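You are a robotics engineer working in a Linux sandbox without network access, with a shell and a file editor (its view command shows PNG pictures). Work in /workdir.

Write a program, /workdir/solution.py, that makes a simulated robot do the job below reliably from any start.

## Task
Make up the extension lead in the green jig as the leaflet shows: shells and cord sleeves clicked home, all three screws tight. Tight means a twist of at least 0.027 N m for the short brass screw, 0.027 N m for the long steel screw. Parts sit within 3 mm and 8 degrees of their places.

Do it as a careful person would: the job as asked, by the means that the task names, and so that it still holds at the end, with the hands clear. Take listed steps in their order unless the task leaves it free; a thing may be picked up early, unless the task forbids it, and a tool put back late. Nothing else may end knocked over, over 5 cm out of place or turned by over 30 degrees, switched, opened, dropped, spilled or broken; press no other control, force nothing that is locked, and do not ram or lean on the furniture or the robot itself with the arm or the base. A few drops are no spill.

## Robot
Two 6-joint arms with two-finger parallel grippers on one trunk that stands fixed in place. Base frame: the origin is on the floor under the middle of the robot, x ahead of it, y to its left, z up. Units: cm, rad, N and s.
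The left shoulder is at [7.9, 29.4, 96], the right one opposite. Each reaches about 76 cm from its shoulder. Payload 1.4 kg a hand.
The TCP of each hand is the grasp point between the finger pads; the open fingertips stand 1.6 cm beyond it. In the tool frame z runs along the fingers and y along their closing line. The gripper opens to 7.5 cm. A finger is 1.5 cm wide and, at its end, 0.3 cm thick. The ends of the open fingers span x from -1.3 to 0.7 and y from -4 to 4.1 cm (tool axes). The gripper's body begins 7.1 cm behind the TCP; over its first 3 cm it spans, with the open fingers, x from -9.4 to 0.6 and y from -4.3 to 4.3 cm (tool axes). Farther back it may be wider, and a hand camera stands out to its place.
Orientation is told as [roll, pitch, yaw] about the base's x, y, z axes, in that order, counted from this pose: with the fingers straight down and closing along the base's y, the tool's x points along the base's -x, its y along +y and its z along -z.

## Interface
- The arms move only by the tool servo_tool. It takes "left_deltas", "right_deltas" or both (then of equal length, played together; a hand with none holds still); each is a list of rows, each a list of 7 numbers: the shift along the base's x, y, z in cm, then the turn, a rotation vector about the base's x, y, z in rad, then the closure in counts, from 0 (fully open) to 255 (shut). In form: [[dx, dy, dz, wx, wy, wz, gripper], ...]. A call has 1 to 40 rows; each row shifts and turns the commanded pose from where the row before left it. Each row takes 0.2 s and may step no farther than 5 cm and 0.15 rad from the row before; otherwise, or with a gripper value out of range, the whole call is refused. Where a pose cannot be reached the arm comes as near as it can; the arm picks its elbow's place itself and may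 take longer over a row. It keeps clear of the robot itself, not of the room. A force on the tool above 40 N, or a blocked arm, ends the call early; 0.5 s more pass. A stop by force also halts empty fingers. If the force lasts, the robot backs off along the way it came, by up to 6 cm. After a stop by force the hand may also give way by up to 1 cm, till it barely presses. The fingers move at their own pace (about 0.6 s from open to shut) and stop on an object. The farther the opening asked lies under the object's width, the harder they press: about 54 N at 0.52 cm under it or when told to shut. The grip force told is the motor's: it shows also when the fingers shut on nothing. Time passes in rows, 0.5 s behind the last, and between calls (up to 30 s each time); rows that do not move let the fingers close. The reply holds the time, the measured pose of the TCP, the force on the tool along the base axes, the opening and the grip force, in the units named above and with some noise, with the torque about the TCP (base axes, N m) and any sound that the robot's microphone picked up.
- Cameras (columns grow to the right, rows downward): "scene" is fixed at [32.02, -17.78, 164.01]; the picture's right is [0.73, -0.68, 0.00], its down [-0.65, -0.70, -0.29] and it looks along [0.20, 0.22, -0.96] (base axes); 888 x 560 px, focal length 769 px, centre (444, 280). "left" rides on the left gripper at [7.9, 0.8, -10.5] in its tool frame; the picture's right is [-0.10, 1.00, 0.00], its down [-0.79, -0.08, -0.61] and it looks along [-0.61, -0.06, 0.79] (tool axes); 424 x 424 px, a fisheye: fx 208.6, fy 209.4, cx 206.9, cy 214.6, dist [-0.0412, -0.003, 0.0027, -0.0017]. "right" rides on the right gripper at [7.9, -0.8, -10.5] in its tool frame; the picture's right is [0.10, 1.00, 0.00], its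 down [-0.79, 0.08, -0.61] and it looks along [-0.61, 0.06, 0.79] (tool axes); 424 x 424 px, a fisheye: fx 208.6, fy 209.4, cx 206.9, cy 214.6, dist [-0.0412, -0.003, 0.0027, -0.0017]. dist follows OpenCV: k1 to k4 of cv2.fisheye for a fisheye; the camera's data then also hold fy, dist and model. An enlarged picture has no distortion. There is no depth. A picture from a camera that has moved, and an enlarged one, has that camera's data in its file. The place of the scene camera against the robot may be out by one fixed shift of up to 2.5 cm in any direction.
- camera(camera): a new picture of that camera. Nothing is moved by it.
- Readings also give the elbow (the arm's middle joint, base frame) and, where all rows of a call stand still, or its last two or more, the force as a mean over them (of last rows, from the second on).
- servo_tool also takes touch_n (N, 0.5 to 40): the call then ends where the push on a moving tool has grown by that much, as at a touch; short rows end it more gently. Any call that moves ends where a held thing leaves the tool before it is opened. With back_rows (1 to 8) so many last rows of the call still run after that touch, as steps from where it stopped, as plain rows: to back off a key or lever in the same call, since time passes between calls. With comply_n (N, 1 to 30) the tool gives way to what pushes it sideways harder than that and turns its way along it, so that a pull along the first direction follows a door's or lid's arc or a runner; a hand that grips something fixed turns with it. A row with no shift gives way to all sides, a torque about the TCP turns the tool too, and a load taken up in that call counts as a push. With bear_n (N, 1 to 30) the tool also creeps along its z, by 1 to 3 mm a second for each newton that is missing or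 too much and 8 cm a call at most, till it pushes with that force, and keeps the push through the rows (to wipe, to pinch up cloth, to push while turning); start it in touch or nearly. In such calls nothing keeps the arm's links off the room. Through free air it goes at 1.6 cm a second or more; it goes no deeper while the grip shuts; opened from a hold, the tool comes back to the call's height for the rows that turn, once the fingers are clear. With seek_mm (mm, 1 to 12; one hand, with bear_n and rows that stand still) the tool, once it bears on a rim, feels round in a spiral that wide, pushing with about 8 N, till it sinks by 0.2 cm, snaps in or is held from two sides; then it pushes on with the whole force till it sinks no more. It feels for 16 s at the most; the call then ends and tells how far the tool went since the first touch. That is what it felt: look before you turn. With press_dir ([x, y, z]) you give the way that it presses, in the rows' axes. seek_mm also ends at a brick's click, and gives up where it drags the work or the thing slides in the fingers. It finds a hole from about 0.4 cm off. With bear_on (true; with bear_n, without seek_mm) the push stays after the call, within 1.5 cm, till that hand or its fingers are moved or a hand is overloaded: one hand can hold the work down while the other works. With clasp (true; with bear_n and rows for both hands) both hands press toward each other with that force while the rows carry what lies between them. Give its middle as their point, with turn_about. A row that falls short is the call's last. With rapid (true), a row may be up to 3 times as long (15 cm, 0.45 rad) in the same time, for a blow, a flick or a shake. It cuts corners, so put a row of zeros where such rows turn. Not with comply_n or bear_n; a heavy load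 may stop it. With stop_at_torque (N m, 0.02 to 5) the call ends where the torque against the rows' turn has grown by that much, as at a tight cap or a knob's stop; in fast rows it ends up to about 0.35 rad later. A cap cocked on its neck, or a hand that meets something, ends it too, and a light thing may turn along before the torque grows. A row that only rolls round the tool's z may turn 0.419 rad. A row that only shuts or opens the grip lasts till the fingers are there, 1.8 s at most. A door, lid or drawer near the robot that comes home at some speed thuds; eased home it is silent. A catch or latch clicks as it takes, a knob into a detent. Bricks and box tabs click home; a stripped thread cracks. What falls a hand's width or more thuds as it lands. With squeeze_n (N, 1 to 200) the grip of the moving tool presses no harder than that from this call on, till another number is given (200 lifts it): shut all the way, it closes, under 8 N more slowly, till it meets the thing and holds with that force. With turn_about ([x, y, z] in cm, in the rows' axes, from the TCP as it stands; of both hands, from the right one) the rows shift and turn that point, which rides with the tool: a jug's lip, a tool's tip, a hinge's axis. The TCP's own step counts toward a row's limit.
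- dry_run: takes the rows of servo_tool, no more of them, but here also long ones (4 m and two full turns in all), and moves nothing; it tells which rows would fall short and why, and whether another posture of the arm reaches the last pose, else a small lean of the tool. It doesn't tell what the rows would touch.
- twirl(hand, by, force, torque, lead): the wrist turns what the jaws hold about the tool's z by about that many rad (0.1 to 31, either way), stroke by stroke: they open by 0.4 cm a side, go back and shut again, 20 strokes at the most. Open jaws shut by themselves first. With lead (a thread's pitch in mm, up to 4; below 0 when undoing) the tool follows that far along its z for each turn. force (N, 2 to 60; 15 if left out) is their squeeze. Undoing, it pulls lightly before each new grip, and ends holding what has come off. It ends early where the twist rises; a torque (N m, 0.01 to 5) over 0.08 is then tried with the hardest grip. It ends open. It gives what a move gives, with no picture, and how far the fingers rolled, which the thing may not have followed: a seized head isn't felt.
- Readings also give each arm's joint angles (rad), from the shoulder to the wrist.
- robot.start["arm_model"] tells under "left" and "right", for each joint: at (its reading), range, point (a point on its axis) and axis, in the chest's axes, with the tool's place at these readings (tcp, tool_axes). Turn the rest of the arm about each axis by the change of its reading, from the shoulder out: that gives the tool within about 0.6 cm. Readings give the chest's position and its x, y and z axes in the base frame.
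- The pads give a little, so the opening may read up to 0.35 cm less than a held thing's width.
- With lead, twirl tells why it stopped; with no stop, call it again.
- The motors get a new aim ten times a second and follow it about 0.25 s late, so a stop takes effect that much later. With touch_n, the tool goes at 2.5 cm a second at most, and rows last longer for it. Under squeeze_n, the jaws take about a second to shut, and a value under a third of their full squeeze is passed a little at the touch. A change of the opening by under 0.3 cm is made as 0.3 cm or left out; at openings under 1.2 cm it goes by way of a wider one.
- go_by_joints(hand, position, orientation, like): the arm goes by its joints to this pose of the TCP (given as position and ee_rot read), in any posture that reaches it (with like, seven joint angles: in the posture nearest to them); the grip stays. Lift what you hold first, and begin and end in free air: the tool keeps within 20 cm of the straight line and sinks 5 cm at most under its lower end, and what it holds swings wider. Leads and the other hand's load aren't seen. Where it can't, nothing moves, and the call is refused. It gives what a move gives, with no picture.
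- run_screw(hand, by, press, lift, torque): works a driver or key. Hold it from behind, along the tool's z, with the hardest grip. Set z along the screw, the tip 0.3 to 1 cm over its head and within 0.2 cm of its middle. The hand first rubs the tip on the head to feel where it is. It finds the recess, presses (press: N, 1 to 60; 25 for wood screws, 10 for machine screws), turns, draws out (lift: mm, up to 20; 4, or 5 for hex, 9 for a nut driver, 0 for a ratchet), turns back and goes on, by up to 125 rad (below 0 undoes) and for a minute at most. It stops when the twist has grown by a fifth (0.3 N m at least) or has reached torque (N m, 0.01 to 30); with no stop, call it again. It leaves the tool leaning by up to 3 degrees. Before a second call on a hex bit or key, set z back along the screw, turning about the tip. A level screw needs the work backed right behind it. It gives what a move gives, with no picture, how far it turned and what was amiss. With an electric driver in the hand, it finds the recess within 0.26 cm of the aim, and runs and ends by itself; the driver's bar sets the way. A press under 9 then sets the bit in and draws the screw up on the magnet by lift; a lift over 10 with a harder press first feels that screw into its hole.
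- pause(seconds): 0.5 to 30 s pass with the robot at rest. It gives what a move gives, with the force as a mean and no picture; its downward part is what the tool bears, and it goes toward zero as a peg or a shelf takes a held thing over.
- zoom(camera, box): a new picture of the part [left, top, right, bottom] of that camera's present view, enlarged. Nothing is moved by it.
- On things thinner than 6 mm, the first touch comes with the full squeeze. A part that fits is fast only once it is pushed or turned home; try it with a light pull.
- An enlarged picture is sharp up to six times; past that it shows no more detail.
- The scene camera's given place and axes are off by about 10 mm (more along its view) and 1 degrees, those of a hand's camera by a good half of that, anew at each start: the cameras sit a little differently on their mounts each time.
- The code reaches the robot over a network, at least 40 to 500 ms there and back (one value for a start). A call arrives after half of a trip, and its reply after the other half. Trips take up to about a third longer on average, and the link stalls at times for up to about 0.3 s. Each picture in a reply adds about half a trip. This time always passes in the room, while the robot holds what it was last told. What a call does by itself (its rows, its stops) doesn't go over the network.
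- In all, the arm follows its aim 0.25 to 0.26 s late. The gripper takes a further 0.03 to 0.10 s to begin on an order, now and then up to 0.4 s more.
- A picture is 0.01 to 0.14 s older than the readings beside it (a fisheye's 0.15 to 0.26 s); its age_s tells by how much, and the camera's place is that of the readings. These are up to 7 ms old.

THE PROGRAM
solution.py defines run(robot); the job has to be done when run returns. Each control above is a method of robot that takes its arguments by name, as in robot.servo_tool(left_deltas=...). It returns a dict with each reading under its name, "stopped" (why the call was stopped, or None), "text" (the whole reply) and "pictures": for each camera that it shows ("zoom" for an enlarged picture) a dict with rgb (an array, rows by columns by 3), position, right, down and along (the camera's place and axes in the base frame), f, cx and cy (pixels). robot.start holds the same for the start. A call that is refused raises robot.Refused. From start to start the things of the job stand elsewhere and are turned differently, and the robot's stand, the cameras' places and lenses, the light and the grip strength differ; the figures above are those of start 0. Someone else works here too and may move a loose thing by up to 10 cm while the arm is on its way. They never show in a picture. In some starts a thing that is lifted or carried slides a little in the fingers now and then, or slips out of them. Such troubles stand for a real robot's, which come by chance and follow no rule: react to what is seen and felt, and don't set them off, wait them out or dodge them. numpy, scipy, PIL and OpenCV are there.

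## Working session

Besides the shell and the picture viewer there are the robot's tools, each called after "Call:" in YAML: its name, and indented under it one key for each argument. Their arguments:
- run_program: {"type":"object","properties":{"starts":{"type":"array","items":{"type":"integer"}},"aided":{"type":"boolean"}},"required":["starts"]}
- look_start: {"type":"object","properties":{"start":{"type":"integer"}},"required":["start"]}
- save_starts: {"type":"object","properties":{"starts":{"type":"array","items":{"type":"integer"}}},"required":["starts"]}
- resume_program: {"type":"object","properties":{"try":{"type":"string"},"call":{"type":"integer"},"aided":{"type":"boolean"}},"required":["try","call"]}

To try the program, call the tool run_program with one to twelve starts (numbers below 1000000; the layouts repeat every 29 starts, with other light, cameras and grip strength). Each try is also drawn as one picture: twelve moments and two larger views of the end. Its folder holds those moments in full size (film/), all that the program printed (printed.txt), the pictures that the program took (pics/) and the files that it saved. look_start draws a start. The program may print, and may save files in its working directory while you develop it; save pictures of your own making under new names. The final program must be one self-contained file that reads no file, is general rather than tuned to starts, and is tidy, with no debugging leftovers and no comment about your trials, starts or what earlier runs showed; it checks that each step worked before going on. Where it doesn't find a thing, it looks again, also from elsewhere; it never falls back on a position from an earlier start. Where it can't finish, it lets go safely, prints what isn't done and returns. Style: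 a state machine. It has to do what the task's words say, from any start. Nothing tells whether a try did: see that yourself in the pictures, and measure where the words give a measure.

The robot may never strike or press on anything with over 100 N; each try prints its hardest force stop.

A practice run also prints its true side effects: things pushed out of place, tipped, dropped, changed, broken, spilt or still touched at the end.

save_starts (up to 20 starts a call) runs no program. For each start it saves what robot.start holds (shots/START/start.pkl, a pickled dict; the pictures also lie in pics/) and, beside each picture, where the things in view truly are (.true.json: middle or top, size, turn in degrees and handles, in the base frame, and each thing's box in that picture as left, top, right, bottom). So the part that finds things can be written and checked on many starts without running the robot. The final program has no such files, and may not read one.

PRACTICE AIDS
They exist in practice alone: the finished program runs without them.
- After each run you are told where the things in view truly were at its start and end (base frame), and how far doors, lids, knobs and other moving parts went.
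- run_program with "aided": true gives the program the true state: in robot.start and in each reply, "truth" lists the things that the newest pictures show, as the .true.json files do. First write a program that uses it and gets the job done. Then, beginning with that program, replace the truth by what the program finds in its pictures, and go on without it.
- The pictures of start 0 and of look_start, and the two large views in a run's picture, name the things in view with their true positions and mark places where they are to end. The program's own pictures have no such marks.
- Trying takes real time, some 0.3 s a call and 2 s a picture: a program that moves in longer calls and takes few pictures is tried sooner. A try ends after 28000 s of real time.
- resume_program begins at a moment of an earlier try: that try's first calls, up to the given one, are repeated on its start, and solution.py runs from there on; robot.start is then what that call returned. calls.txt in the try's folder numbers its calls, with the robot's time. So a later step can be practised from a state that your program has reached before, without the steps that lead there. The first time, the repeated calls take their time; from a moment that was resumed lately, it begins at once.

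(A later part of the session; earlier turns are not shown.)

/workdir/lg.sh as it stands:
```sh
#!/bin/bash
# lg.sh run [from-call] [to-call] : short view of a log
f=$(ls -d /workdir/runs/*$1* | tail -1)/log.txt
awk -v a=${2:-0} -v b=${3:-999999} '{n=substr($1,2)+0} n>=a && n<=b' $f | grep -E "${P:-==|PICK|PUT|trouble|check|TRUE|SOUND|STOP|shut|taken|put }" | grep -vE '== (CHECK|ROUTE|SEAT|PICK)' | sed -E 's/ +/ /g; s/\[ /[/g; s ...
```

```bash
cd /workdir && P="==|PICK|PUT|trouble|check|route|step|shove|free|SOUND|shut|put |taken|found|locate" W=170 ./lg.sh 087_start22 935 1360 | grep -v "== NEXT" | head -30; echo;  P="==|PICK|PUT|trouble|check|route|step|shove|free|SOUND|shut|put |taken|found|locate" W=170 ./lg.sh 087_start25 1085 1750 | grep -v "== NEXT" | head -60
```

```text
[941] SOUND heard: snap
[945] route steel screw 2.041
[945] route steel screw inf
[945] PICK left tilt=[-43. 0.] x=[-0.7 -0. ] open=1.39 cost=0.40 gT=[1.56 0. -1.47] w=0.29 drop=0.04 [-33.51 0.26 -0.9 3.34 -121.26 1.88]
[973] shut [-0.118 0.104 -0.23 -0.005 -0.007 -0.003] 0.0 0.29 41.6
[976] trouble the fingers missed the steel screw
[976] == RECOVER steel screw real 2863 cpu 437
[990] found steel screw 10.429 0.723 [-33.765 0.287 -0.622 0.103 -1.459 0.029]
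[990] route steel screw inf
[990] route steel screw 4.634
[990] PICK left tilt=[6. -0.] x=[1. 0.1] open=1.64 cost=0.12 gT=[1.47 0. 0.1 ] w=0.54 drop=0.00 [-33.76 0.29 -0.62 3.71 -83.75 4.14]
[1017] shut [0.049 -0.031 0.063 -0. 0.001 0.002] 0.46 0.54 17.4
[1026] step LAY 4.121 False
[1026] == LAY steel screw real 3054 cpu 483
[1026] PUT left tilt=[2. -0.] x=[0.9 -0.5] open=1.64 cost=0.38 gT=[1.31 0.02 -0.1 ] w=0.54 drop=0.10 [-26.78 -2.05 0.29 -22.25 -83.02 -24.22]
[1048] put (array([0.002, 0.254, 0.026]), array([0.002, 0.001, 0.003])) [0.201 -0.606 0.288]
[1052] route steel screw inf
[1052] route steel screw 4.728
[1052] PICK left tilt=[28. -0.] x=[-0.7 0.5] open=1.64 cost=0.21 gT=[1.45 0. -0.35] w=0.54 drop=0.08 [-26.9 -2.14 0.17 -24.04 -83.46 -25.82]
[1065] shut [0.059 -0.171 -0.117 0.01 -0.001 0.002] 0.46 0.54 18.8
[1072] step LAY 3.872 True
[1072] == LAY steel screw real 3172 cpu 510
[1072] PUT left tilt=[29. 0.] x=[0.9 -0. ] open=1.64 cost=0.08 gT=[1.45 0. -0.35] w=0.54 drop=0.00 [-20.1 -1.5 0.29 121.76 -0. 132.57]
[1113] put (array([0.031, -0.346, -0.649]), array([0.038, -0.01 , -0.003])) [0.3 -0.492 -0.41 ]
[1118] route steel screw inf
[1118] route steel screw 5.451
[1118] PICK left tilt=[-8. 0.] x=[1. 0.] open=1.64 cost=0.88 gT=[1.49 0. 0.06] w=0.54 drop=0.08 [-20.24 -1.24 0.15 -122.5 -0.44 -131.47]
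[1139] shut [0.046 -0.063 0.006 0.005 0.005 -0.001] 0.46 0.54 19.0
[1147] step LAY 3.928 True
[1147] == LAY steel screw real 3309 cpu 532

[1087] shut [0.196 -0.148 -0.549 0.007 0. 0.002] 0.0 2.74 0.0
[1090] trouble the fingers missed the white upper shell
[1090] == RECOVER white upper shell real 3279 cpu 513
[1102] found white upper shell 56.419 1.0 [-16.962 -0.518 0.078 0.011 -0.005 0.009]
[1102] route white upper shell 0.288
[1102] PICK left tilt=[12. -1.] x=[1. 0.] open=3.84 cost=0.00 gT=[-0.77 0. 1.84] w=2.74 drop=0.00 [-16.96 -0.52 0.08 0.65 -0.31 0.53]
[1118] shut [-0.025 0.001 -0.014 0.001 0.001 -0.001] 2.74 2.74 16.9
[1121] step SEAT 0.542 True
[1121] PUT left tilt=[12. 0.] x=[1. 0.] open=3.84 cost=0.27 gT=[-0.77 0. 1.84] w=2.74 drop=0.00 [0. 0. 0.7 0. 0. 0. ]
[1150] put (array([-0.038, -0.046, -0.411]), array([0.004, 0.003, 0.003])) [-0.995 -2.333 2.269]
[1155] check white upper shell [-0.012 0.029 0.183 0.003 0.028 -0.004] 0.238
[1155] == PRESS white upper shell real 3388 cpu 531
[1207] SOUND heard: snap
[1210] SOUND heard: pop
[1211] route steel screw inf
[1211] == FREE steel screw real 3450 cpu 535
[1211] PICK left tilt=[12. 0.] x=[1. -0.2] open=1.86 cost=0.02 gT=[1.58 0.13 -0.85] w=0.76 drop=0.00 [-30.1 1.82 0.25 102.7 -30.52 112.93]
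[1234] shut [0.002 -0.127 0.091 0.004 0.007 -0.002] 0.46 0.761 19.3
[1261] found steel screw -2.487 0.153 [-4.359 1.583 1.567 -2.113 -0.18 -2.303]
[1261] found steel screw -10.105 0.697 [-4.414 2.021 1.505 0.488 1.413 -0.544]
[1277] found steel screw -4.928 0.501 [-5.751 3.003 1.795 0.023 -1.456 0.019]
[1277] found steel screw -0.337 0.616 [-3.983 3.452 1.156 -0.275 1.696 0.195]
[1277] == FIND steel screw real 3600 cpu 568
[1294] found steel screw 6.634 0.039 [0.279 -4.344 1.774 -2.193 0.02 -2.246]
[1306] found steel screw 3.148 0.019 [1.926 -4.323 1.794 -2.165 0.011 -2.263]
[1318] found steel screw 1.288 0.746 [-0.118 -5.942 1.762 2.188 0.011 2.245]
[1318] found steel screw 7.421 0.036 [-1.672 -4.304 1.555 2.22 -0.019 -2.21 ]
[1330] found steel screw -5.418 0.437 [-6.032 2.975 1.83 0.031 -1.447 0.022]
[1330] found steel screw -5.351 0.493 [-5.853 3.277 1.153 -2.256 0.39 1.78 ]
[1342] found steel screw -5.11 0.546 [-5.123 3.147 1.764 -0.015 -1.48 -0.003]
[1342] found steel screw -5.073 0.488 [-5.843 3.309 1.061 -2.27 0.473 1.774]
[1373] found steel screw -8.965 0.122 [7.493 -2.447 0.279 -0.102 -1.494 -0.113]
[1373] found steel screw -6.685 0.624 [9.086 -2.757 1.69 0.19 1.475 0.085]
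[1385] found steel screw -7.269 0.377 [8.514 3.309 1.314 1.631 -0.502 2.087]
[1385] found steel screw -6.55 0.637 [8.028 3.825 0.801 2.666 -0.579 -1.244]
[1398] found steel screw -0.0 0.757 [0.117 -5.615 1.062 -0.233 -1.473 -0.254]
[1398] found steel screw 7.676 0.076 [-0.016 -4.396 1.593 2.121 -0.193 -2.128]
[1411] found steel screw 3.375 0.082 [0.446 4.793 2.375 0.138 -1.334 -0.297]
[1423] found steel screw -0.692 0.511 [3.993 5.23 1.034 1.791 -0.57 1.906]
[1423] found steel screw 0.189 0.545 [4.309 5.47 0.468 0.481 1.949 -0.266]
[1467] found steel screw -5.612 0.334 [7.707 3.268 0.406 0.331 -1.444 0.357]
[1467] found steel screw 2.686 0.917 [9.932 4.474 1.1 -0.439 1.839 0.389]
[1480] found steel screw 3.718 0.821 [16.617 8.912 0.267 0.247 -1.468 0.279]
[1480] found steel screw 3.295 0.738 [16.271 8.893 0.191 2.105 0.478 -2.231]
[1493] found steel screw 3.621 0.605 [12.151 6.637 0.344 0.495 -1.409 0.532]
[1493] found steel screw -0.831 0.898 [12.328 6.479 0.928 1.545 0.733 -1.875]
[1505] found steel screw 2.309 0.961 [22.084 -9.454 0.273 0.171 -1.501 0.19 ]
[1505] found steel screw 1.67 0.959 [24.011 -8.991 0.181 -0.064 1.618 0.308]
[1517] found steel screw 4.576 0.914 [18.478 2.584 0.271 -1.904 -0.441 -2.008]
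[1517] found steel screw 3.805 0.911 [18.828 2.696 0.258 -0.414 1.509 0.219]
[1529] found steel screw -5.654 0.32 [9.071 3.835 0.426 0.485 -1.407 0.494]
[1529] found steel screw -0.365 0.894 [10.848 5.399 1.093 -0.746 1.584 0.567]
[1575] found steel screw 0.844 0.87 [26.152 -6.379 0.269 -1.402 -0.99 -1.465]
[1575] found steel screw -0.528 0.868 [26.146 -6.342 0.237 -0.88 1.566 1.126]
[1587] found steel screw 2.787 0.967 [25.461 -8.029 0.301 -1.851 -0.494 -1.994]
[1587] found steel screw 1.815 0.973 [25.817 -7.5 0.317 -0.66 1.385 0.501]
[1599] found steel screw 1.885 0.973 [22.554 3.399 0.261 0.439 -1.467 0.471]
[1599] found steel screw 2.107 0.789 [23.213 3.934 -0.435 2.548 0.39 -1.174]
[1611] found steel screw -0.004 0.945 [25.283 7.037 0.268 -1.252 -1.084 -1.356]
[1611] found steel screw 0.684 0.912 [25.318 7.309 0.396 -1.012 1.092 1.146]
```

```bash
cd /workdir && cat > scr.sh <<'X'
#!/bin/bash
for s in "$@"; do f=runs/${R:-087}_start$s/log.txt; echo "## $s"; awk '/== (PICK|FIND|NEXT) steel screw/{f=1} /== FETCH/{f=0} f' $f | grep -E "\] (PICK|step|trouble|check|shut|taken|SOUND|== FREE|== FIND|shove|route)" | sed -E 's/ +/ /g; s/\[ /[/g; s/ [0-9]+s\]/]/' | awk '
/ PICK /{match($0,/tilt=\[[^ ]*/); t=substr($0,RSTART+6,RLENGTH-6); match($0,/gT=\[[^]]*\] w=[0-9.]*/); g=substr($0,RSTART+3,RLENGTH-3); match($0,/\[[^[]*$/); split(substr($0,RSTART+1),p," "); printf "\n%s PICK %s t%s %s @%.0f,%.0f,%.1f",$1,substr($3,1,1),t,g,p[1],p[2],p[3]; next}
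/ route /{printf " r%s",substr($5,1,3); next}
/ shut /{printf " sh(%s)",$(NF-2); next} / taken /{printf " tk(%s)",$(NF-2); next}
/ step /{printf " %s%s",$3,($5=="True"?"":"*"); next} / check /{printf " chk"; next}
/trouble/{$1="";$2="";printf " !!%s",substr($0,7,38); next} /SOUND/{printf " %s",$4; next} /==/{printf " %s",$3; next} {printf " shove"}'; echo; done
X
chmod +x scr.sh; ./scr.sh 21 22 23 24 25 26 27 28 73 77
```

```text
## 21
 r2.4 r3.8
[1134] PICK l t18. [1.54 0. -1.53] w=0.29 @-33,1,-0.7 sh(0.17) thud !!steel screw has slipped out r3.8 r2.5
[1185] PICK l t-6. [1.56 0. -1.47] w=0.29 @-24,-3,0.3 sh(0.17) PASS tk(0.49) SEAT chk r3.8
[1272] PICK l t-30. [1.57 0. -1.63] w=0.29 @-26,-3,0.3 sh(0.17) PASS tk(0.66) thud !!steel screw has slipped out r2.5
[1360] PICK r t-17. [1.57 0. -1.27] w=0.29 @-8,-13,-0.7 sh(0.17) PASS tk(0.46) SEAT chk r2.2
[1441] PICK l t-4. [1.56 0. -1.19] w=0.29 @-21,-7,0.3 sh(0.17) PASS tk(0.46) SEAT chk
## 22
 r2.0 rinf
[945] PICK l t-43. [1.56 0. -1.47] w=0.29 @-34,0,-0.9 sh(0.0) !!fingers missed the steel screw rinf r4.6
[990] PICK l t6. [1.47 0. 0.1 ] w=0.54 @-34,0,-0.6 sh(0.46) LAY* rinf r4.7
[1052] PICK l t28. [1.45 0. -0.35] w=0.54 @-27,-2,0.2 sh(0.46) LAY rinf r5.4
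[1118] PICK l t-8. [1.49 0. 0.06] w=0.54 @-20,-1,0.1 sh(0.46) LAY rinf r2.1
[1174] PICK l t-16. [1.57 0. -1.27] w=0.29 @-21,-9,0.3 sh(0.14) PASS* tk(0.48) SEAT chk rinf FREE
[1263] PICK l t-48. [1.29 0. -0.03] w=0.28 @-28,2,0.3 sh(0.16) FIND !!teel screw is to be seen
## 23
 r2.1 r1.6
[1299] PICK l t-7. [1.56 0. -1.47] w=0.29 @-27,-5,0.3 sh(0.17) PASS tk(0.46) SEAT chk r2.1
[1399] PICK l t17. [1.54 0. -1.53] w=0.29 @-28,3,0.3 sh(0.15) PASS tk(0.46) SEAT chk rinf FREE
[1491] PICK l t-12. [1.42 0. 0.62] w=0.53 @-33,-6,-0.7 sh(0.46) r1.9
[1534] PICK l t-4. [1.56 0. -1.19] w=0.29 @-26,-3,0.3 sh(0.21) PASS tk(0.46) SEAT* chk
## 24
 r1.7 r4.9
[1331] PICK l t-6. [1.56 0. -1.47] w=0.29 @-26,-4,0.3 sh(0.17) PASS tk(0.47) SEAT* chk !!steel screw does not sit in its place r4.6
[1479] PICK l t-37. [1.36 0. 0.42] w=0.54 @-35,4,-0.7 sh(0.47) LAY r1.3
[1527] PICK l t-6. [1.56 0. -1.47] w=0.29 @-20,-7,0.4 sh(0.15) PASS tk(0.49) SEAT chk FIND r3.2
[1700] PICK l t-35. [1.51 0. -1.04] w=0.29 @1,-1,2.1 sh(0.0) !!fingers missed the steel screw FIND r1.9
[1795] PICK r t-27. [1.56 0. -1.47] w=0.29 @12,1,1.3 !!steel screw is not where it was r2.0
[1817] PICK r t-14. [1.48 0. -1.51] w=0.29 @12,2,1.2 !!steel screw is not where it was r2.4
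[1845] PICK r t-0. [1.54 0. -1.53] w=0.29 @12,2,1.3 sh(0.38) !!steel screw is not where it was FIND r3.3
[2198] PICK l t-39. [1.51 0. -1.86] w=0.29 @-15,-1,0.3 !!steel screw is not where it was r3.8
[2226] PICK l t-39. [1.51 0. -1.86] w=0.29 @-15,-2,0.3 !!steel screw is not where it was r3.9
[2249] PICK l t6. [1.54 0. -1.37] w=0.29 @-15,-1,0.2 sh(0.17) !!steel screw is not where it was FIND r2.8
[2566] PICK r t-1. [1.56 0. -1.47] w=0.29 @5,-9,0.4 !!steel screw is not where it was FIND
## 25
 rinf FREE
[1211] PICK l t12. [1.58 0.13 -0.85] w=0.76 @-30,2,0.2 sh(0.46) FIND r1.6
[1623] PICK r t-10. [1.56 0. -1.47] w=0.29 @22,3,0.2 sh(0.36) PASS !!steel screw is not where it was PASS !!steel screw is not where it was FIND !!teel screw is to be seen
## 26
 r1.9 r3.3
[1116] PICK l t-6. [1.56 0. -1.47] w=0.29 @-44,-0,-0.7 sh(0.15) PASS tk(0.48) SEAT chk r3.3
[1201] PICK l t-40. [1.51 0. -1.86] w=0.29 @-39,3,-0.7 sh(0.18) PASS tk(0.67) !!steel screw has slipped out r3.0
[1271] PICK r t-19. [1.57 0. -1.27] w=0.29 @-13,-8,0.4 sh(0.0) !!fingers missed the steel screw rinf FREE
[1330] PICK r t-12. [1.48 -0. 0.21] w=0.53 @-13,-4,0.3 sh(0.48) FIND r3.9
[1469] PICK r t-18. [1.57 0. -1.27] w=0.29 @-3,1,1.8 sh(0.18) PASS* tk(0.48) SEAT chk r2.3
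[1559] PICK l t-3. [1.56 0. -1.19] w=0.29 @-41,-3,-0.7 sh(0.15) PASS tk(0.44) SEAT chk !!brass screw does not sit in its place FIND r4.8
[1683] PICK r t-57. [1.42 0. -0.65] w=0.54 @2,4,3.3 sh(0.48) LAY* r2.3
[1733] PICK l t-4. [1.56 0. -1.19] w=0.29 @-27,-6,0.3 sh(0.18) PASS tk(0.48) SEAT chk
## 27
 r3.3 r4.2
[1298] PICK l t-40. [1.51 0. -1.86] w=0.29 @-20,-6,0.3 sh(0.14) PASS* tk(0.46) SEAT chk r4.1
[1402] PICK l t8. [1.47 0. 0.1 ] w=0.54 @-34,-4,-0.8 sh(0.46) LAY r1.6
[1453] PICK l t-7. [1.56 0. -1.47] w=0.29 @-20,-7,0.3 sh(0.14) PASS tk(0.46) SEAT chk FIND r2.2
[1582] PICK l t-4. [1.56 0. -1.19] w=0.29 @-14,-8,0.3 sh(0.18) PASS* tk(0.48) SEAT chk
## 28
 r1.6 r1.6
[1083] PICK l t-7. [1.56 0. -1.47] w=0.29 @-33,-6,-0.7 sh(0.17) PASS* tk(0.48) SEAT chk r1.6
[1176] PICK l t-6. [1.56 0. -1.47] w=0.29 @-28,-8,0.3 sh(0.19) PASS tk(0.48) SEAT chk FIND r2.0
[1346] PICK l t-2. [1.56 0. -1.19] w=0.29 @-32,-10,-0.7 sh(0.19) PASS* tk(0.48) SEAT chk
## 73
 r3.2 r1.7
[996] PICK l t-7. [1.56 0. -1.47] w=0.29 @-20,2,0.2 sh(0.16) PASS tk(0.47) SEAT chk r3.2
[1088] PICK l t-40. [1.51 0. -1.86] w=0.29 @-24,1,0.3 sh(0.16) PASS tk(0.66) thud !!steel screw has slipped out r2.7
[1166] PICK r t-19. [1.57 0. -1.27] w=0.29 @-18,-6,0.3 sh(0.0) !!fingers missed the steel screw r2.8
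[1221] PICK r t-7. [1.56 0. -1.47] w=0.29 @-20,0,0.3 sh(0.16) PASS tk(0.49) SEAT chk r1.9
[1310] PICK l t-3. [1.56 0. -1.19] w=0.29 @-28,2,0.3 !!brass screw is not where it was r2.5
[1346] PICK l t-5. [1.56 0. -1.19] w=0.29 @-20,4,0.3 sh(0.16) PASS* tk(0.48) SEAT chk
## 77
 r3.3 r1.7
[1271] PICK l t-6. [1.56 0. -1.47] w=0.29 @-52,3,-0.7 sh(0.17) PASS* tk(0.49) SEAT chk r3.3
[1365] PICK l t-39. [1.51 0. -1.86] w=0.29 @-37,-8,-0.7 sh(0.0) !!fingers missed the steel screw r3.4
[1420] PICK l t8. [1.54 0. -1.37] w=0.29 @-37,-3,-0.7 sh(0.17) LAY r1.6
[1479] PICK l t-5. [1.56 0. -1.47] w=0.29 @-20,-8,0.3 sh(0.17) PASS tk(0.45) SEAT chk r2.1
[1550] PICK l t-4. [1.56 0. -1.19] w=0.29 @-21,-3,0.3 sh(0.17) PASS tk(0.45) SEAT chk
```

```bash
cd /workdir && P="." W=150 ./lg.sh 087_start24 255 375 | cut -c1-170 | head -60; cat src/detect.py | sed -n 95,277p
```

```text
[257] put (array([-0.011, -0.08 , 0.003]), array([-0.002, -0.003, 0.003])) [3.356 3.758 -0.554]
[261] look #71 l 0.69/0.61 u2=40 jig:0.61/3070(104) cream_lower:0.68/5027(137) f:0.37/234(6) f:0.44/218(9) | c:0.01,0.01,0.15,-0.1,0.1,-0.4 j:-0.01,-0
[261] seat cream lower shell [0.011 0.005 0.155 -0.002 0.001 -0.007]
[261] check cream lower shell [0.011 0.005 0.155 -0.002 0.001 -0.007] 0.162
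[261] == PRESS cream lower shell real 828 cpu 131
[266] look #72 l 0.75 u2=15 jig:0.73/1259(64) cream_lower:0.75/2735(81) | c:0.00,-0.00,-0.00,-0.1,0.0,0.0 j:0.01,-0.01,0.00,-0.0,0.0,0.0 h:0.12,-0.09,
[270] look #73 l 0.76 u2=4 jig:0.74/1185(64) cream_lower:0.76/2708(82) | c:0.00,-0.00,-0.00,-0.1,0.0,0.0 j:0.01,-0.00,0.00,-0.0,0.0,0.0 h:0.03,-0.03,0
[278] press 6 [-0.774 -1.293 11.247] [1.577 -5.476 1.644]
[279] press 11 [-0.826 -2.261 15.646] [1.505 -5.509 1.533]
[280] press 15 [-1.714 -2.951 19.449] [1.519 -5.602 1.458]
[281] SOUND heard: snap
[281] press 18 [-0.53 -2.694 21.812] [1.444 -5.62 1.32 ]
[282] press 21 [-1.592 -2.958 24.499] [1.423 -5.662 1.261]
[285] == NEXT white lower shell real 859 cpu 133
[285] route white lower shell 1.79
[285] PICK left tilt=[-24. 4.] x=[-0.9 0. ] open=3.84 cost=0.26 gT=[-0.81 -0.1 1.88] w=2.74 drop=0.00 [-11.5 7. 0.6 0. 0. 0. ]
[286] detour left 0.0 3 [1.5 9.906] [0.586 34.445]
[287] spotter 1.312
[291] look #74 l 0.61/0.66 u2=17 jig:0.93/273(45) white_lower:0.61/4361(110) f:0.46/240(11) f:0.72/349(33) | w:-0.02,0.04,0.00,-0.1,-0.3,0.2 h:0.02,-0
[294] look #75 l 0.60/0.67 u2=9 jig:0.91/262(41) white_lower:0.60/4111(109) f:0.38/307(8) f:0.72/368(34) | w:0.00,0.00,-0.00,0.1,-0.0,-0.1 h:-0.07,-0.
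[298] shut [0.05 -0.079 -0.023 -0.002 -0.002 0. ] 2.75 2.74 14.5
[301] look #76 l 0.64/0.63 u2=30 jig:0.77/117(16) white_lower:0.61/3849(107) f:0.46/299(13) f:0.56/399(23) | w:-0.09,0.01,0.04,0.1,-0.1,0.0 h:0.02,-0.
[301] step SEAT 0.865 True
[301] PUT left tilt=[-24. 4.] x=[-0.9 0. ] open=3.84 cost=0.50 gT=[-0.81 -0.1 1.88] w=2.74 drop=0.20 [2.2 3.2 1.4 0. 0. 0. ]
[302] detour left 0.012 3 [0.529 34.659] [1.2 18.634]
[303] spotter 1.266
[307] look #77 l 0.54/0.57 u2=56 jig:0.51/2276(67) white_lower:0.59/4104(103) f:0.42/307(11) f:0.37/240(7) | w:0.00,-0.01,0.01,0.1,0.0,-0.1 j:-0.01,-0
[315] look #78 l 0.62/0.58 u2=42 jig:0.65/2420(106) white_lower:0.61/4060(108) f:0.45/296(12) f:0.44/234(10) | w:-0.00,-0.00,0.01,0.0,0.1,-0.1 j:0.01,
[321] put (array([-0.014, 0.001, -0.15 ]), array([-0.001, 0.002, 0. ])) [-1.12 -1.385 0.084]
[326] look #79 l 0.41/0.57 u2=32 jig:0.64/3579(116) white_lower:0.30/3517(22) f:0.55/235(16) f:0.51/242(14) | w:-0.22,0.06,-0.18,-0.7,-2.1,-1.1 j:0.10
[326] seat white lower shell [-0.223 0.056 -0.183 -0.013 -0.037 -0.019]
[326] check white lower shell [-0.223 0.056 -0.183 -0.013 -0.037 -0.019] -0.103
[326] == PRESS white lower shell real 968 cpu 150
[331] look #80 r 0.44 u2=28 jig:0.53/1014(34) white_lower:0.25/1524(0) | w:0.00,0.00,-0.00,-0.1,0.1,0.0 j:0.01,-0.00,-0.00,-0.0,0.0,0.1
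[331] look #81 r 0.63 u2=25 jig:0.54/1011(36) white_lower:0.65/2057(61) | w:0.30,-0.01,0.36,0.8,3.0,0.6 j:0.01,-0.01,-0.00,0.0,0.0,0.1
[339] look #82 r 0.62 u2=6 jig:0.51/985(32) white_lower:0.64/1953(60) | w:0.00,0.00,0.01,-0.1,0.0,-0.0 j:0.01,-0.00,-0.00,0.0,0.0,0.0
[339] trouble the white lower shell has been moved
[339] == RECOVER white lower shell real 996 cpu 155
[343] look #83 r 0.69 u2=9 jig:0.67/1163(54) | h:0.10,0.02,0.09,-0.1,-0.0,0.1
[347] look #84 r 0.70 u2=9 jig:0.68/1660(62) | h:0.11,0.18,-0.01,-0.2,-0.1,-0.1
[351] look #85 r 0.67 u2=9 jig:0.65/1570(56) | h:-0.10,0.18,0.05,-0.2,0.0,-0.2
[352] closeups #86
[352] examined #87 l 0.71/0.64/0.63 u2=2 white_lower:0.66/8218(200) | w:-0.07,-0.05,0.01,0.4,-0.5,0.6 [199, 198]
[352] found white lower shell 66.547 1.0 [4.248 0.328 1.576 0.005 -0. -0.015]
[352] check white lower shell [0.028 0.009 0.205 0.007 0.007 -0.001] 0.228
[352] == PRESS white lower shell real 1045 cpu 163
[356] look #88 r 0.64 u2=8 jig:0.54/1036(36) white_lower:0.66/2193(64) | w:0.03,0.03,0.00,-0.1,0.2,-0.3 j:0.00,-0.00,-0.00,-0.0,0.0,0.0
[361] look #89 r 0.63 u2=5 jig:0.53/1007(35) white_lower:0.65/2014(60) | w:0.00,0.00,0.01,-0.0,-0.0,-0.0 j:0.00,-0.00,0.00,-0.0,0.0,0.0
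[370] press 6 [0.577 -2.604 12.09 ] [3.728 0.295 2.142]
[371] press 11 [0.017 -1.748 15.267] [3.774 0.265 2.061]
[372] SOUND heard: snap
[372] press 15 [1.527 -2.61 19.157] [3.752 0.182 1.937]
[373] press 18 [0.054 -1.412 22.918] [3.816 0.168 1.911]
def colour_share(shot, part, screens):
    """How much of the part's picture has the colour that it should have."""
    inside = cv2.erode(silhouette(shot, [part]), disc(2))[::2, ::2] > 0
    if not inside.any():
        return 0.0
    if part.kind in METALS:
        return tint(shot, METALS[part.kind], part.middle, screens)[inside].mean()
    dark = np.median(shot.image[::2, ::2][inside]) < 100
    return float(dark == part.kind.startswith("black") or not part.corded)


def unlike(kind, turns):
    """Those of the turns that differ for a part of this kind."""
    return [A for k, A in enumerate(turns) if not any(np.allclose(A, B @ S[:3, :3]) for B in turns[:k] for S in likenesses(kind))]


def propped_guesses(kind, R, point, shots, screens):
    """The ways in which a metal part could lie along the line in space that has its colour in all the pictures."""
    solid, random = SOLIDS[kind], np.random.default_rng(0)
    planes = [cv2.GaussianBlur(tint(shot, METALS[kind], point, screens), (0, 0), 3) for shot in shots]
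    steps, weights = core(solid)
    mean, spread = np.r_[point, R @ unit(steps[0])], np.array([0.5, 0.5, 0.5, 0.25, 0.25, 0.4])
    for _ in range(8):
        lines = mean + spread * random.normal(size=(1500, 6))
        points = lines[:, None, :3] + (steps @ unit(steps[0]))[:, None] * unit(lines[:, None, 3:])
        score = sum(shot.sample(shot.project(points) / 2, plane) @ weights for shot, plane in zip(shots, planes))
        best = lines[np.argsort(-score)[:80]]
        best[:, 3:] = unit(best[:, 3:])
        mean, spread = best.mean(0), best.std(0)
    frame = rz(np.arctan2(mean[4], mean[3])) @ ry(-np.arcsin(unit(mean[3:])[2]))
    along = np.eye(3) if steps[0, 0] else ry(np.pi / 2)
    turns = [frame @ rz(flip) @ rx(roll) @ along for flip, roll in product((0, np.pi), np.arange(8) * np.pi / 4)]
    return [Part(kind, pose(turn, mean[:3] - turn @ solid.middle)).doubt((0.15, 0.12, 0.12, 0.25, 0.1, 0.1), pose(frame, mean[:3]))
            for turn in unlike(kind, turns)]


class Detecting(Planner):
    def resting(self, kind, R, point, ray, height):
        """A part, turned like that, on the line of sight through the point, with the doubt that the ground there leaves."""
        solid = SOLIDS[kind]
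        rest = lying(kind, R)
        under = apply(rest, solid.outline[::len(solid.outline) // 60]) * (1.1, 1.1, 0)
        lift, low, high = apply(rest, solid.middle)[2], 0.0, 0.0
        for _ in range(3):
            middle = point + ray * ((low + high) / 2 + lift - point[2]) / ray[2]
            levels = height(middle + under)
            low, high = levels.min(), levels.max()
        part = Part(kind, shift(*middle - (0, 0, lift)) @ rest)
        step = 0.4 * (high - low)
        tilt = 0.03 + min(step / solid.radius, 0.25)
        part.doubt((0.2, 0.2, 0.04, tilt, tilt, 0.05 + 0.1 / solid.radius), pose(None, middle))
        return part.doubt((0, 0, step, 0, 0, 0), pose(rot(np.cross(UP, -ray)), middle))

    def masks(self, kind):
        """The known parts whose own colour or edges could be taken for a part of that kind."""
        lying_about = [b for b in self.parts if all(arm.held is not b for arm in self.arms.values())]
        return [b for b in lying_about if b.solid.brass or METALS.get(kind) == "steel" or b.parent is not self.jig and "upper" not in b.kind]

    def clues(self, kind, shots):
        """Guesses (rotation, point, line of sight) at where a part of that kind lies, the likeliest first."""
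        found, height = [], self.heights()
        for tile, shot in shots:
            covered = self.masks(kind) + shot.hands
            plane = tint(shot, METALS.get(kind), tile, covered)
            if kind not in METALS or cv2.blur(plane, (4, 4)).max() > 0.4:
                maps = strange_edges(shot, [b for b in self.obstacles(self.room, self.jig_slab) if b not in covered], covered) + [plane]
                for score, pixel, R in matches(shot, maps, kind, tile, TILE / 2 + 0.3, 3):
                    ray = unit(shot.rays(pixel))
                    point = self.resting(kind, R, shot.on_level(pixel, 0), ray, height).middle
                    if point[1] > TABLE_EDGE - 0.5 and score > (0.12 if kind in METALS else 0.33):
                        refuted = sum(old == kind and np.linalg.norm(point - place) < 0.8 for old, place in self.false_leads)
                        found.append((score * 0.4 ** refuted, R, point, ray))
        self.note("clues", kind, [(int(100 * c[0]), *map(int, c[2][:2])) for c in sorted(found, key=lambda clue: -clue[0])[:6]])
        return [clue[1:] for clue in sorted(found, key=lambda clue: -clue[0])]

    def close_ups(self, part):
        """Pictures of a part's place from near by: from above, and from two other sides."""
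        rays, point = [], part.middle
        points = apply(part.world, part.solid.outline[::len(part.solid.outline) // 20]) + 0.15 * UP
        for _ in range(3):
            views = [(*self.vantage(arm, point, 16 + part.solid.radius, rays, points=points), arm) for arm in self.arms.values() if arm.held is None]
            _, T, arm = min(views, key=lambda view: view[0] + 0.3 * (np.abs(view[2].q - PARKED).max() < 0.1))
            if T is None:
                return
            arm.grip(OPEN)
            self.go(arm, T)
            self.look(arm, np.clip(point, (-35, -9, 0), (35, 9, 0)), 9)
            rays.append(unit(point - arm.camera.world[:3, 3]))
            yield self.still(arm, point, part.solid.radius + 1.4)

    def best_pose(self, guesses, shots):
        """The evidence for the best of the guessed parts, and that part, fitted to the pictures."""
        cameras = [shot.camera for shot in shots[1:]]

        def views(part):
            return [(shot, [part], self.obstacles(self.room, self.jig_slab) + shot.hands) for shot in shots]

        tried = []
        for part in guesses:
            whole = Fit(views(part), [part] + cameras)
            fit = Fit(views(part)[:1], [part]).search(3).keep()
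            tried.append((fit.evidence() - 0.4 * fit.u @ fit.u, part, whole))
        best = []
        for _, part, whole in sorted(tried, key=lambda t: -t[0])[:4]:
            for view in views(part)[1:]:
                part.cov = part.cov * 3
                Fit([view], [part, view[0].camera]).search(3).keep()
            whole.adopt().solve((2.5, 1.6, 1.0))
            best.append((whole.evidence() - 0.4 * whole.u @ whole.u, part, whole, whole.u))
            whole.undo()
            for camera, root in zip(cameras, whole.roots[1:]):
                camera.cov = root @ root.T
        evidence, part, whole, u = max(best, key=lambda t: t[0])
        whole.set(u)
        self.note("examined", self.arms["left"], whole, [int(t[0]) for t in best])
        T = part.T
        whole.undo()
        part.T = T
        part.doubt((0.08, 0.08, 0.06, 0.05, 0.05, 0.03), pose(None, part.middle), anew=True)
        return evidence / len(shots), part

    def level_guesses(self, kind, R, point, ray):
        """The ways in which a part could lie level at a clue, along the line that the clue's rotation gives it."""
        height = self.heights()
        yaw = next(np.arctan2(*(R @ rest.T)[1::-1, 0]) for rest in rests(kind) if (R @ rest.T)[2, 2] > 0.999)
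        return [self.resting(kind, turn, point, ray, height)
                for turn in unlike(kind, [rz(yaw + flip) @ rest for rest, flip in product(rests(kind), (0, np.pi))])]

    def recognise(self, kind, guesses, shots):
        """The part, as one of the guesses has it or propped up there, if the close pictures bear that out; else None."""
        screens, found, line = self.masks(kind), [(0, None)], (guesses[0].T[:3, :3], guesses[0].middle)
        for propped in (False, True)[:1 + (kind in METALS)]:
            evidence, part = self.best_pose(propped_guesses(kind, *line, shots, screens) if propped else guesses, shots)
            colour = np.mean([colour_share(shot, part, screens) for shot in shots])
            self.note("found", kind, evidence, colour, twist(part.T))
            if colour > 0.3:
                found.append((evidence / EVIDENCE.get(kind, 50), part))
            if colour < 0.1 or found[-1][0] > 0.7:
                break
        evidence, part = max(found, key=lambda f: f[0])
        return part if evidence > 0.35 else None

    def examine(self, guesses):
        """Look closely at the place of the guessed parts; tells the part that is found there, now a known one, or None."""
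        shots = list(self.close_ups(guesses[0]))
        self.note("closeups", guesses, shots)
        part = self.recognise(guesses[0].kind, guesses, shots) if len(shots) > 1 else None
        self.parts += [part] * (part is not None)
        return part

    def forget(self, part):
        part.attach(None)
        self.parts.remove(part)
        self.last_seen[part.kind] = part.middle * (1, 1, 0)

    def seek(self, part):
        """Look for a part that has been moved, round the place where it was thought to be."""
        self.forget(part)
        self.locate(part.kind, self.scan([self.last_seen[part.kind]]))

    def revisit(self, part, *poses):
        """Look closely at a part that may have been disturbed, or lie in one of the poses; seek it if it does not."""
        self.forget(part)
        guesses = [Part(part.kind, T) for T in (part.T, *poses)]
        for guess in guesses:
            guess.doubt((0.2, 0.2, 0.1, 0.08, 0.08, 0.1), pose(None, guess.middle))
        if self.examine(guesses) is None:
            self.locate(part.kind, self.scan([self.last_seen[part.kind]]))

    def locate(self, kind, shots, count=1):
        """Add up to that many parts of the kind to the known ones, by the clues in the pictures."""
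        found, tried = [], []
        for R, point, ray in self.clues(kind, shots) if count > 0 else ():
            if len(found) == count or len(tried) > count + 5:
                break
            if all(np.linalg.norm(point - old) > 0.8 for old in tried) and all(b.solid.distance(apply(inv(b.T), [point]))[0] > 0.35 for b in found):
                tried.append(point)
                part = self.examine(self.level_guesses(kind, R, point, ray))
                if part is None:
                    self.false_leads.append((kind, point))
                else:
                    found.append(part)
        return found
```

View /workdir/runs/087_start24/film.png

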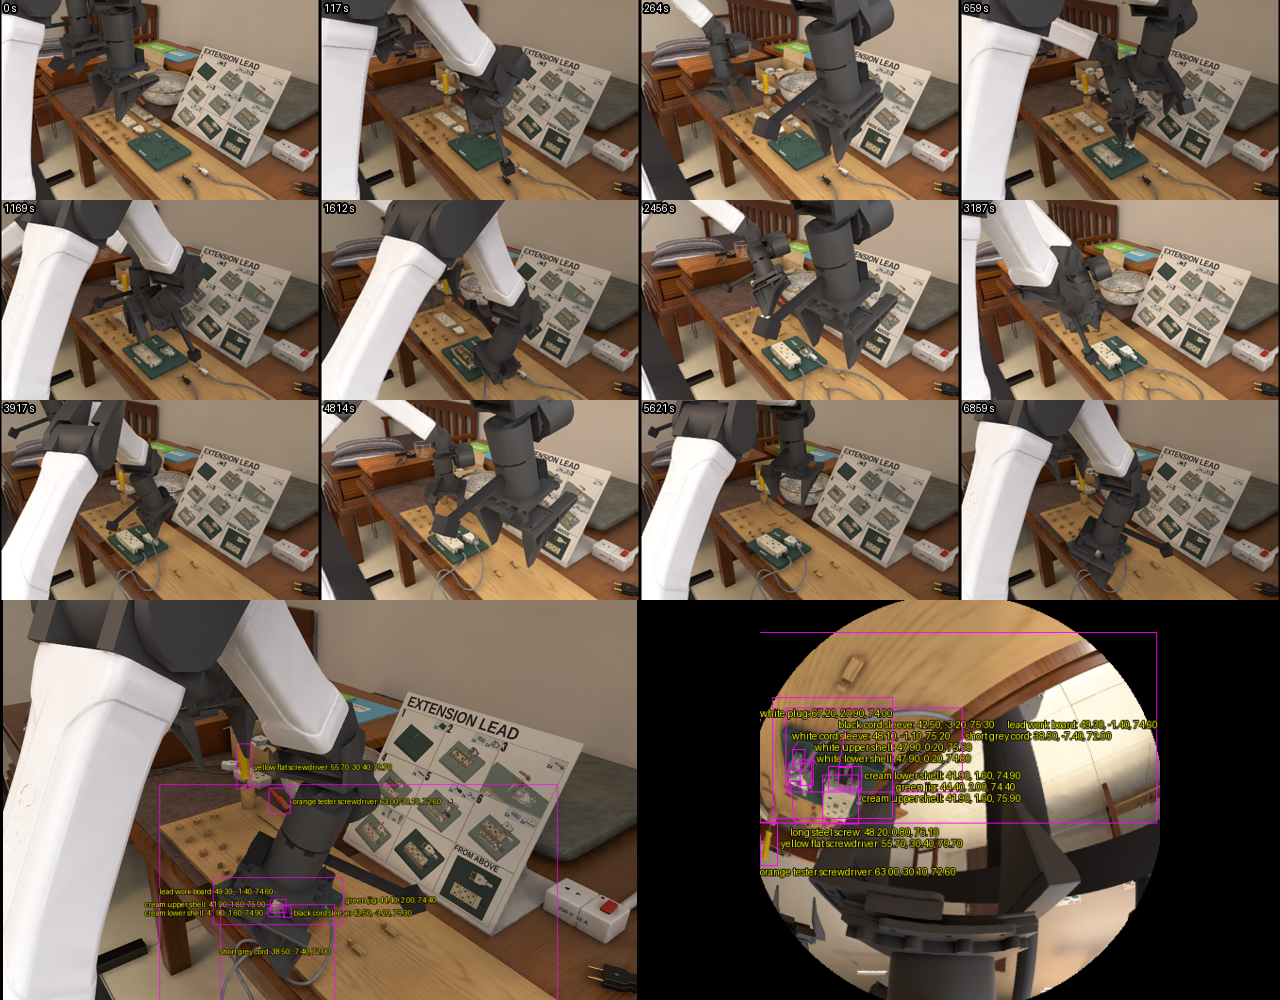

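```bash
cd /workdir && P="." W=230 ./lg.sh 087_start24 1375 1460 | cut -c1-230 | grep -v detour| head -24; P="." W=230 ./lg.sh 087_start26 1605 1665 | grep -v detour | head -20;  P="." W=230 ./lg.sh 087_start25 1234 1278 | head -20; cat sh2.py
```

```text
[1376] look #230 r 0.60/0.76 u2=32 steel_screw:0.35/220(6) f:0.74/366(36) f:0.70/362(33) jig:0.87/41(8) f:0.77/298(33) f:0.62/260(21) | s:-0.02,0.06,0.01,-0.3,-0.0,0.2 h:-0.36,-0.10,0.26,0.4,-0.8,-0.1 h:-0.03,0.24,0.16,0.1,0.2,-0.
[1380] look #231 r 0.57/0.67 u2=42 steel_screw:0.32/341(6) f:0.65/413(32) f:0.56/439(25) f:0.75/368(36) f:0.64/329(27) | s:-0.00,0.01,0.00,0.2,0.1,0.1 h:0.03,0.02,-0.11,0.1,0.0,0.1 h:0.05,0.09,0.08,-0.0,0.3,-0.1
[1385] look #232 r 0.49/0.63 u2=76 steel_screw:0.43/425(17) f:0.48/437(19) f:0.46/470(18) f:0.71/416(36) f:0.61/374(26) | s:-0.01,0.00,0.01,0.1,-0.7,-0.2 h:0.06,0.00,-0.07,0.1,-0.0,0.1 h:0.03,0.04,0.10,0.1,0.2,0.0
[1391] taken [0.002 -0.042 -0.017 -0.001 0.001 -0.004] 0.47 0.54 16.6
[1397] look #233 l 0.70 u2=54 jig:0.71/652(46) steel_screw:0.76/160(20) f:0.90/510(58) f:0.94/214(35) | s:-0.38,-0.00,-0.01,-0.3,-1.3,-0.2 h:-0.30,-0.15,-0.15,0.3,-0.4,-0.5 h:-0.33,0.16,0.10,-0.6,0.2,0.3
[1399] look #234 l 0.65 u2=70 jig:0.69/637(44) steel_screw:0.75/180(22) f:0.76/509(45) f:0.94/193(32) | s:0.01,-0.06,0.03,-2.6,0.1,0.2 h:-0.02,-0.01,-0.00,0.0,-0.0,-0.0 h:-0.47,0.12,0.11,0.8,0.0,4.3
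[1399] step SEAT 0.057 False
[1399] PUT right tilt=[10. -2.] x=[0.7 0.7] open=1.64 cost=0.03 gT=[0.21 0. 1.23] w=0.54 drop=0.44 [0.9 0. 1.37 0. 0. 45. ]
[1401] spotter 1.56
[1406] look #235 r 0.76/0.18 u2=76 jig:0.17/1253(1) cream_upper:0.47/1777(50) steel_screw:0.38/325(10) f:0.14/142(-4) f:0.06/160(-8) | s:0.02,0.05,-0.00,-1.6,0.8,-0.5 c:0.05,-0.06,-0.01,1.4,0.5,-0.3 h:0.05,-0.01,-0.00,0.0,0.1,-0.5
[1407] look #236 l 0.56 u2=62 jig:0.55/924(35) f:0.73/73(10) f:0.53/84(7) | j:0.15,0.12,0.00,0.0,-0.0,-0.3 h:-0.03,0.23,-0.02,-0.6,-0.1,-0.5 h:-0.10,-0.49,-0.11,1.0,-0.1,-0.2
[1407] look #237 r 0.55/0.56 u2=56 jig:0.66/1226(71) cream_upper:0.52/1757(64) steel_screw:0.38/346(11) f:0.74/138(17) f:0.48/152(9) | s:0.03,0.07,-0.01,-1.5,0.7,-0.6 c:0.02,-0.01,0.03,1.4,0.4,1.2 h:-0.00,0.01,0.02,-0.1,-0.1,-0.1
[1417] look #238 r 0.63/0.57 u2=118 jig:0.65/1211(63) cream_upper:0.65/1837(96) steel_screw:0.32/340(5) f:0.57/105(9) f:0.64/110(12) | s:-0.00,-0.02,0.00,0.2,-0.1,0.1 c:-0.04,-0.01,0.01,0.3,-0.2,-0.5 h:-0.00,-0.01,0.01,-0.0,-0.0,0
[1434] put (array([-0.114, -0.152, -0.721]), array([-0.002, 0.001, -0.003])) [0.406 -2.118 2.785]
[1438] look #239 r 0.57/0.55 u2=87 jig:0.65/1384(63) cream_upper:0.59/1913(85) steel_screw:0.42/177(8) f:0.52/171(12) f:0.63/172(16) | s:-0.30,0.42,-0.02,-2.5,-0.4,-0.0 c:-0.01,-0.00,0.00,-0.0,-0.1,-0.1 h:-0.02,0.00,0.01,-0.0,-0.0
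[1438] seat steel screw [-0.305 0.418 -0.024 -0.043 -0.007 -0. ]
[1438] check steel screw [-0.305 0.418 -0.024 -0.043 -0.007 -0. ] -0.02
[1438] trouble the steel screw does not sit in its place
[1438] == RECOVER steel screw real 4135 cpu 715
[1441] look #240 r 0.68 u2=25 jig:0.67/1546(60) | h:0.15,-0.09,0.06,0.2,0.0,-0.2
[1445] look #241 r 0.66 u2=54 jig:0.73/1157(62) | h:-0.11,0.09,-0.14,-0.3,-0.0,-0.7
[1449] look #242 r 0.57 u2=68 jig:0.62/1363(51) | h:-0.11,-0.29,-0.04,-0.0,-0.5,-0.7
[1450] closeups #243
[1450] examined #244 l 0.60/0.25/0.16 u2=6 steel_screw:0.34/547(12) | s:-0.05,0.30,0.16,-2.2,2.2,1.3 [6, 9]
[1607] taken [-0.031 -0.044 0.01 -0.001 0.004 0.004] 0.44 0.54 19.0
[1614] look #296 l 0.76 u2=10 jig:0.85/149(23) brass_screw:0.72/109(14) f:0.85/510(53) | b:0.07,0.08,0.07,1.4,-0.7,0.1 h:-0.12,-0.01,-0.05,0.1,-0.1,-0.1 h:0.03,0.04,0.13,-0.0,0.0,0.5
[1616] look #297 l 0.78 u2=12 jig:0.85/329(41) brass_screw:0.61/101(10) f:0.84/503(52) f:0.84/210(29) | b:0.01,-0.01,0.02,-1.5,-1.5,-0.2 h:-0.02,0.01,-0.01,0.0,0.1,-0.0 h:0.05,-0.05,0.12,-0.8,-0.4,-0.1
[1616] step SEAT 0.188 True
[1616] PUT right tilt=[12. 0.] x=[0.7 0.7] open=1.64 cost=0.09 gT=[-0.12 -0.12 1.28] w=0.54 drop=0.30 [-0.46 0. 0.9 0. 0. 0. ]
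[1618] spotter 1.942
[1622] look #298 r 0.56/0.65 u2=44 jig:0.62/1461(75) white_upper:0.62/1650(79) brass_screw:0.44/254(13) f:0.60/102(10) f:0.62/89(9) | b:0.01,0.02,-0.01,0.2,1.3,0.2 w:0.03,0.02,0.03,0.8,0.3,-0.5 h:-0.07,0.05,-0.01,-0.1,-0.1,-0.0
[1630] look #299 r 0.56/0.64 u2=28 jig:0.62/1611(79) white_upper:0.59/1716(74) brass_screw:0.38/256(9) f:0.71/72(9) f:0.61/55(6) | b:0.00,0.00,-0.00,0.1,0.1,0.1 w:0.00,0.00,0.00,0.2,-0.0,0.0 h:0.01,-0.01,0.01,-0.0,-0.0,0.0
[1644] put (array([-0.164, 0.132, -0.699]), array([0.008, 0.006, 0.002])) [0.504 -1.697 -0.122]
[1649] look #300 r 0.49/0.63 u2=19 jig:0.52/2140(67) white_upper:0.58/1800(71) brass_screw:0.15/171(-5) f:0.71/159(18) f:0.53/117(9) | b:-0.13,0.05,-0.12,-0.0,-1.1,-0.0 w:-0.00,-0.00,-0.00,-0.0,0.1,0.0 h:0.01,0.00,0.00,0.0,0.0,0.0
[1649] look #301 r 0.49/0.63 u2=28 jig:0.52/2140(66) white_upper:0.58/1858(72) brass_screw:0.33/271(5) f:0.71/159(18) f:0.54/117(9) | b:0.24,0.82,0.28,-3.2,5.5,-0.7 w:-0.00,-0.00,-0.00,-0.0,0.1,0.0 h:0.01,0.00,0.00,0.0,0.0,0.0
[1649] seat brass screw [0.245 0.82 0.284 -0.056 0.097 -0.012]
[1649] check brass screw [0.245 0.82 0.284 -0.056 0.097 -0.012] 0.297
[1649] trouble the brass screw does not sit in its place
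[1649] == RECOVER brass screw real 4280 cpu 737
[1652] look #302 r 0.56 u2=10 jig:0.49/1030(29) | h:0.04,-0.01,0.01,0.1,-0.0,0.2
[1656] look #303 r 0.66 u2=4 jig:0.63/1080(48) | h:0.03,0.14,-0.01,-0.1,-0.1,-0.1
[1660] look #304 r 0.56 u2=6 jig:0.61/1321(48) | h:-0.14,0.09,0.02,-0.1,-0.0,-0.2
[1661] closeups #305
[1661] examined #306 l 0.38/0.23/0.19 u2=4 brass_screw:0.27/537(2) | b:-0.06,-0.04,-0.08,-3.4,5.9,2.1 [0, -1]
[1234] shut [0.002 -0.127 0.091 0.004 0.007 -0.002] 0.46 0.761 19.3
[1237] detour left 0.106 3 [1.103 50.563] [1.5 26.31]
[1252] look #228 l 0.64 u2=4 jig:0.66/1338(56) | h:0.00,0.05,0.07,-0.1,-0.1,-0.1
[1256] look #229 l 0.55 u2=18 jig:0.58/1064(41) | h:0.12,0.02,0.01,-0.1,0.2,-0.0
[1260] look #230 l 0.66 u2=4 jig:0.64/1079(49) | h:0.04,0.08,0.03,-0.2,0.0,0.1
[1261] closeups #231
[1261] examined #232 l 0.27/0.36/0.44 u2=67 steel_screw:0.35/889(19) | s:-0.42,-0.32,-0.39,25.5,0.7,-1.8 [-7]
[1261] found steel screw -2.487 0.153 [-4.359 1.583 1.567 -2.113 -0.18 -2.303]
[1261] examined #233 l 0.03/0.07/0.06 u2=5 steel_screw:0.05/603(-28) | s:0.02,-0.04,-0.17,1.4,-1.4,-0.3 [-30, -32]
[1261] found steel screw -10.105 0.697 [-4.414 2.021 1.505 0.488 1.413 -0.544]
[1264] look #234 l 0.70 u2=3 jig:0.60/1144(45) | h:0.03,0.08,0.01,-0.1,0.1,0.2
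[1265] clues steel screw [(9, -4, 3)]
[1268] look #235 l 0.65 u2=5 jig:0.65/1298(53) | h:0.03,0.05,0.07,-0.1,-0.1,0.1
[1272] look #236 l 0.55 u2=8 jig:0.54/1075(37) | h:0.07,0.01,-0.01,-0.1,0.2,0.0
[1276] look #237 l 0.66 u2=2 jig:0.61/1209(48) | h:0.03,0.08,0.02,-0.2,0.0,0.0
[1277] closeups #238
[1277] examined #239 l 0.22/0.19/0.21 u2=14 steel_screw:0.21/1000(-9) | s:-0.04,0.16,-0.00,-16.4,1.7,-1.9 [-14, -21]
[1277] found steel screw -4.928 0.501 [-5.751 3.003 1.795 0.023 -1.456 0.019]
[1277] examined #240 l 0.28/0.33/0.22 u2=5 steel_screw:0.27/225(1) | s:0.22,-0.11,0.04,5.5,9.2,-1.3 [-1, -22]
[1277] found steel screw -0.337 0.616 [-3.983 3.452 1.156 -0.275 1.696 0.195]
"""sh2.py cols run:call-call[:crop] ... : overlays of the looks in those call ranges -> pics/a.png"""
import sys,glob,re,os
from dbg import *
cols=int(sys.argv[1]); ims=[]
for a in sys.argv[2:]:
    run,rng,*crop=a.split(':'); d=glob.glob('/workdir/runs/'+run.replace('_','_start'))[-1]; lo,hi=map(int,(rng+'-'+rng).split('-')[:2])
    for l in open(d+'/log.txt'):
        m=re.match(r'\[(\d+) \d+s\] \w+ #(\d+)',l)
        if m and lo<=int(m[1])<=hi and os.path.exists(d+'/dbg/%04d.jpg'%int(m[2])):
            im=np.array(Image.open(d+'/dbg/%04d.jpg'%int(m[2])))
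            new=[im[:,k:k+424] for k in range(0,im.shape[1],424)] if im.shape[0]==424 else [cv2.resize(im[:,164:724],(424,424),interpolation=cv2.INTER_AREA)]
            if crop: c=int(crop[0]); new=[cv2.resize(x[c:-c,c:-c],(424,424),interpolation=cv2.INTER_CUBIC) for x in new]
            for x in new: x=x.copy(); cv2.putText(x,'%s c%s'%(run,m[1]),(4,418),0,.5,(255,255,255),1); ims.append(x)
ims=[cv2.resize(x,(340,340),interpolation=cv2.INTER_AREA) for x in ims]
grid(ims,cols,'/workdir/pics/a.png'); print(len(ims))
```

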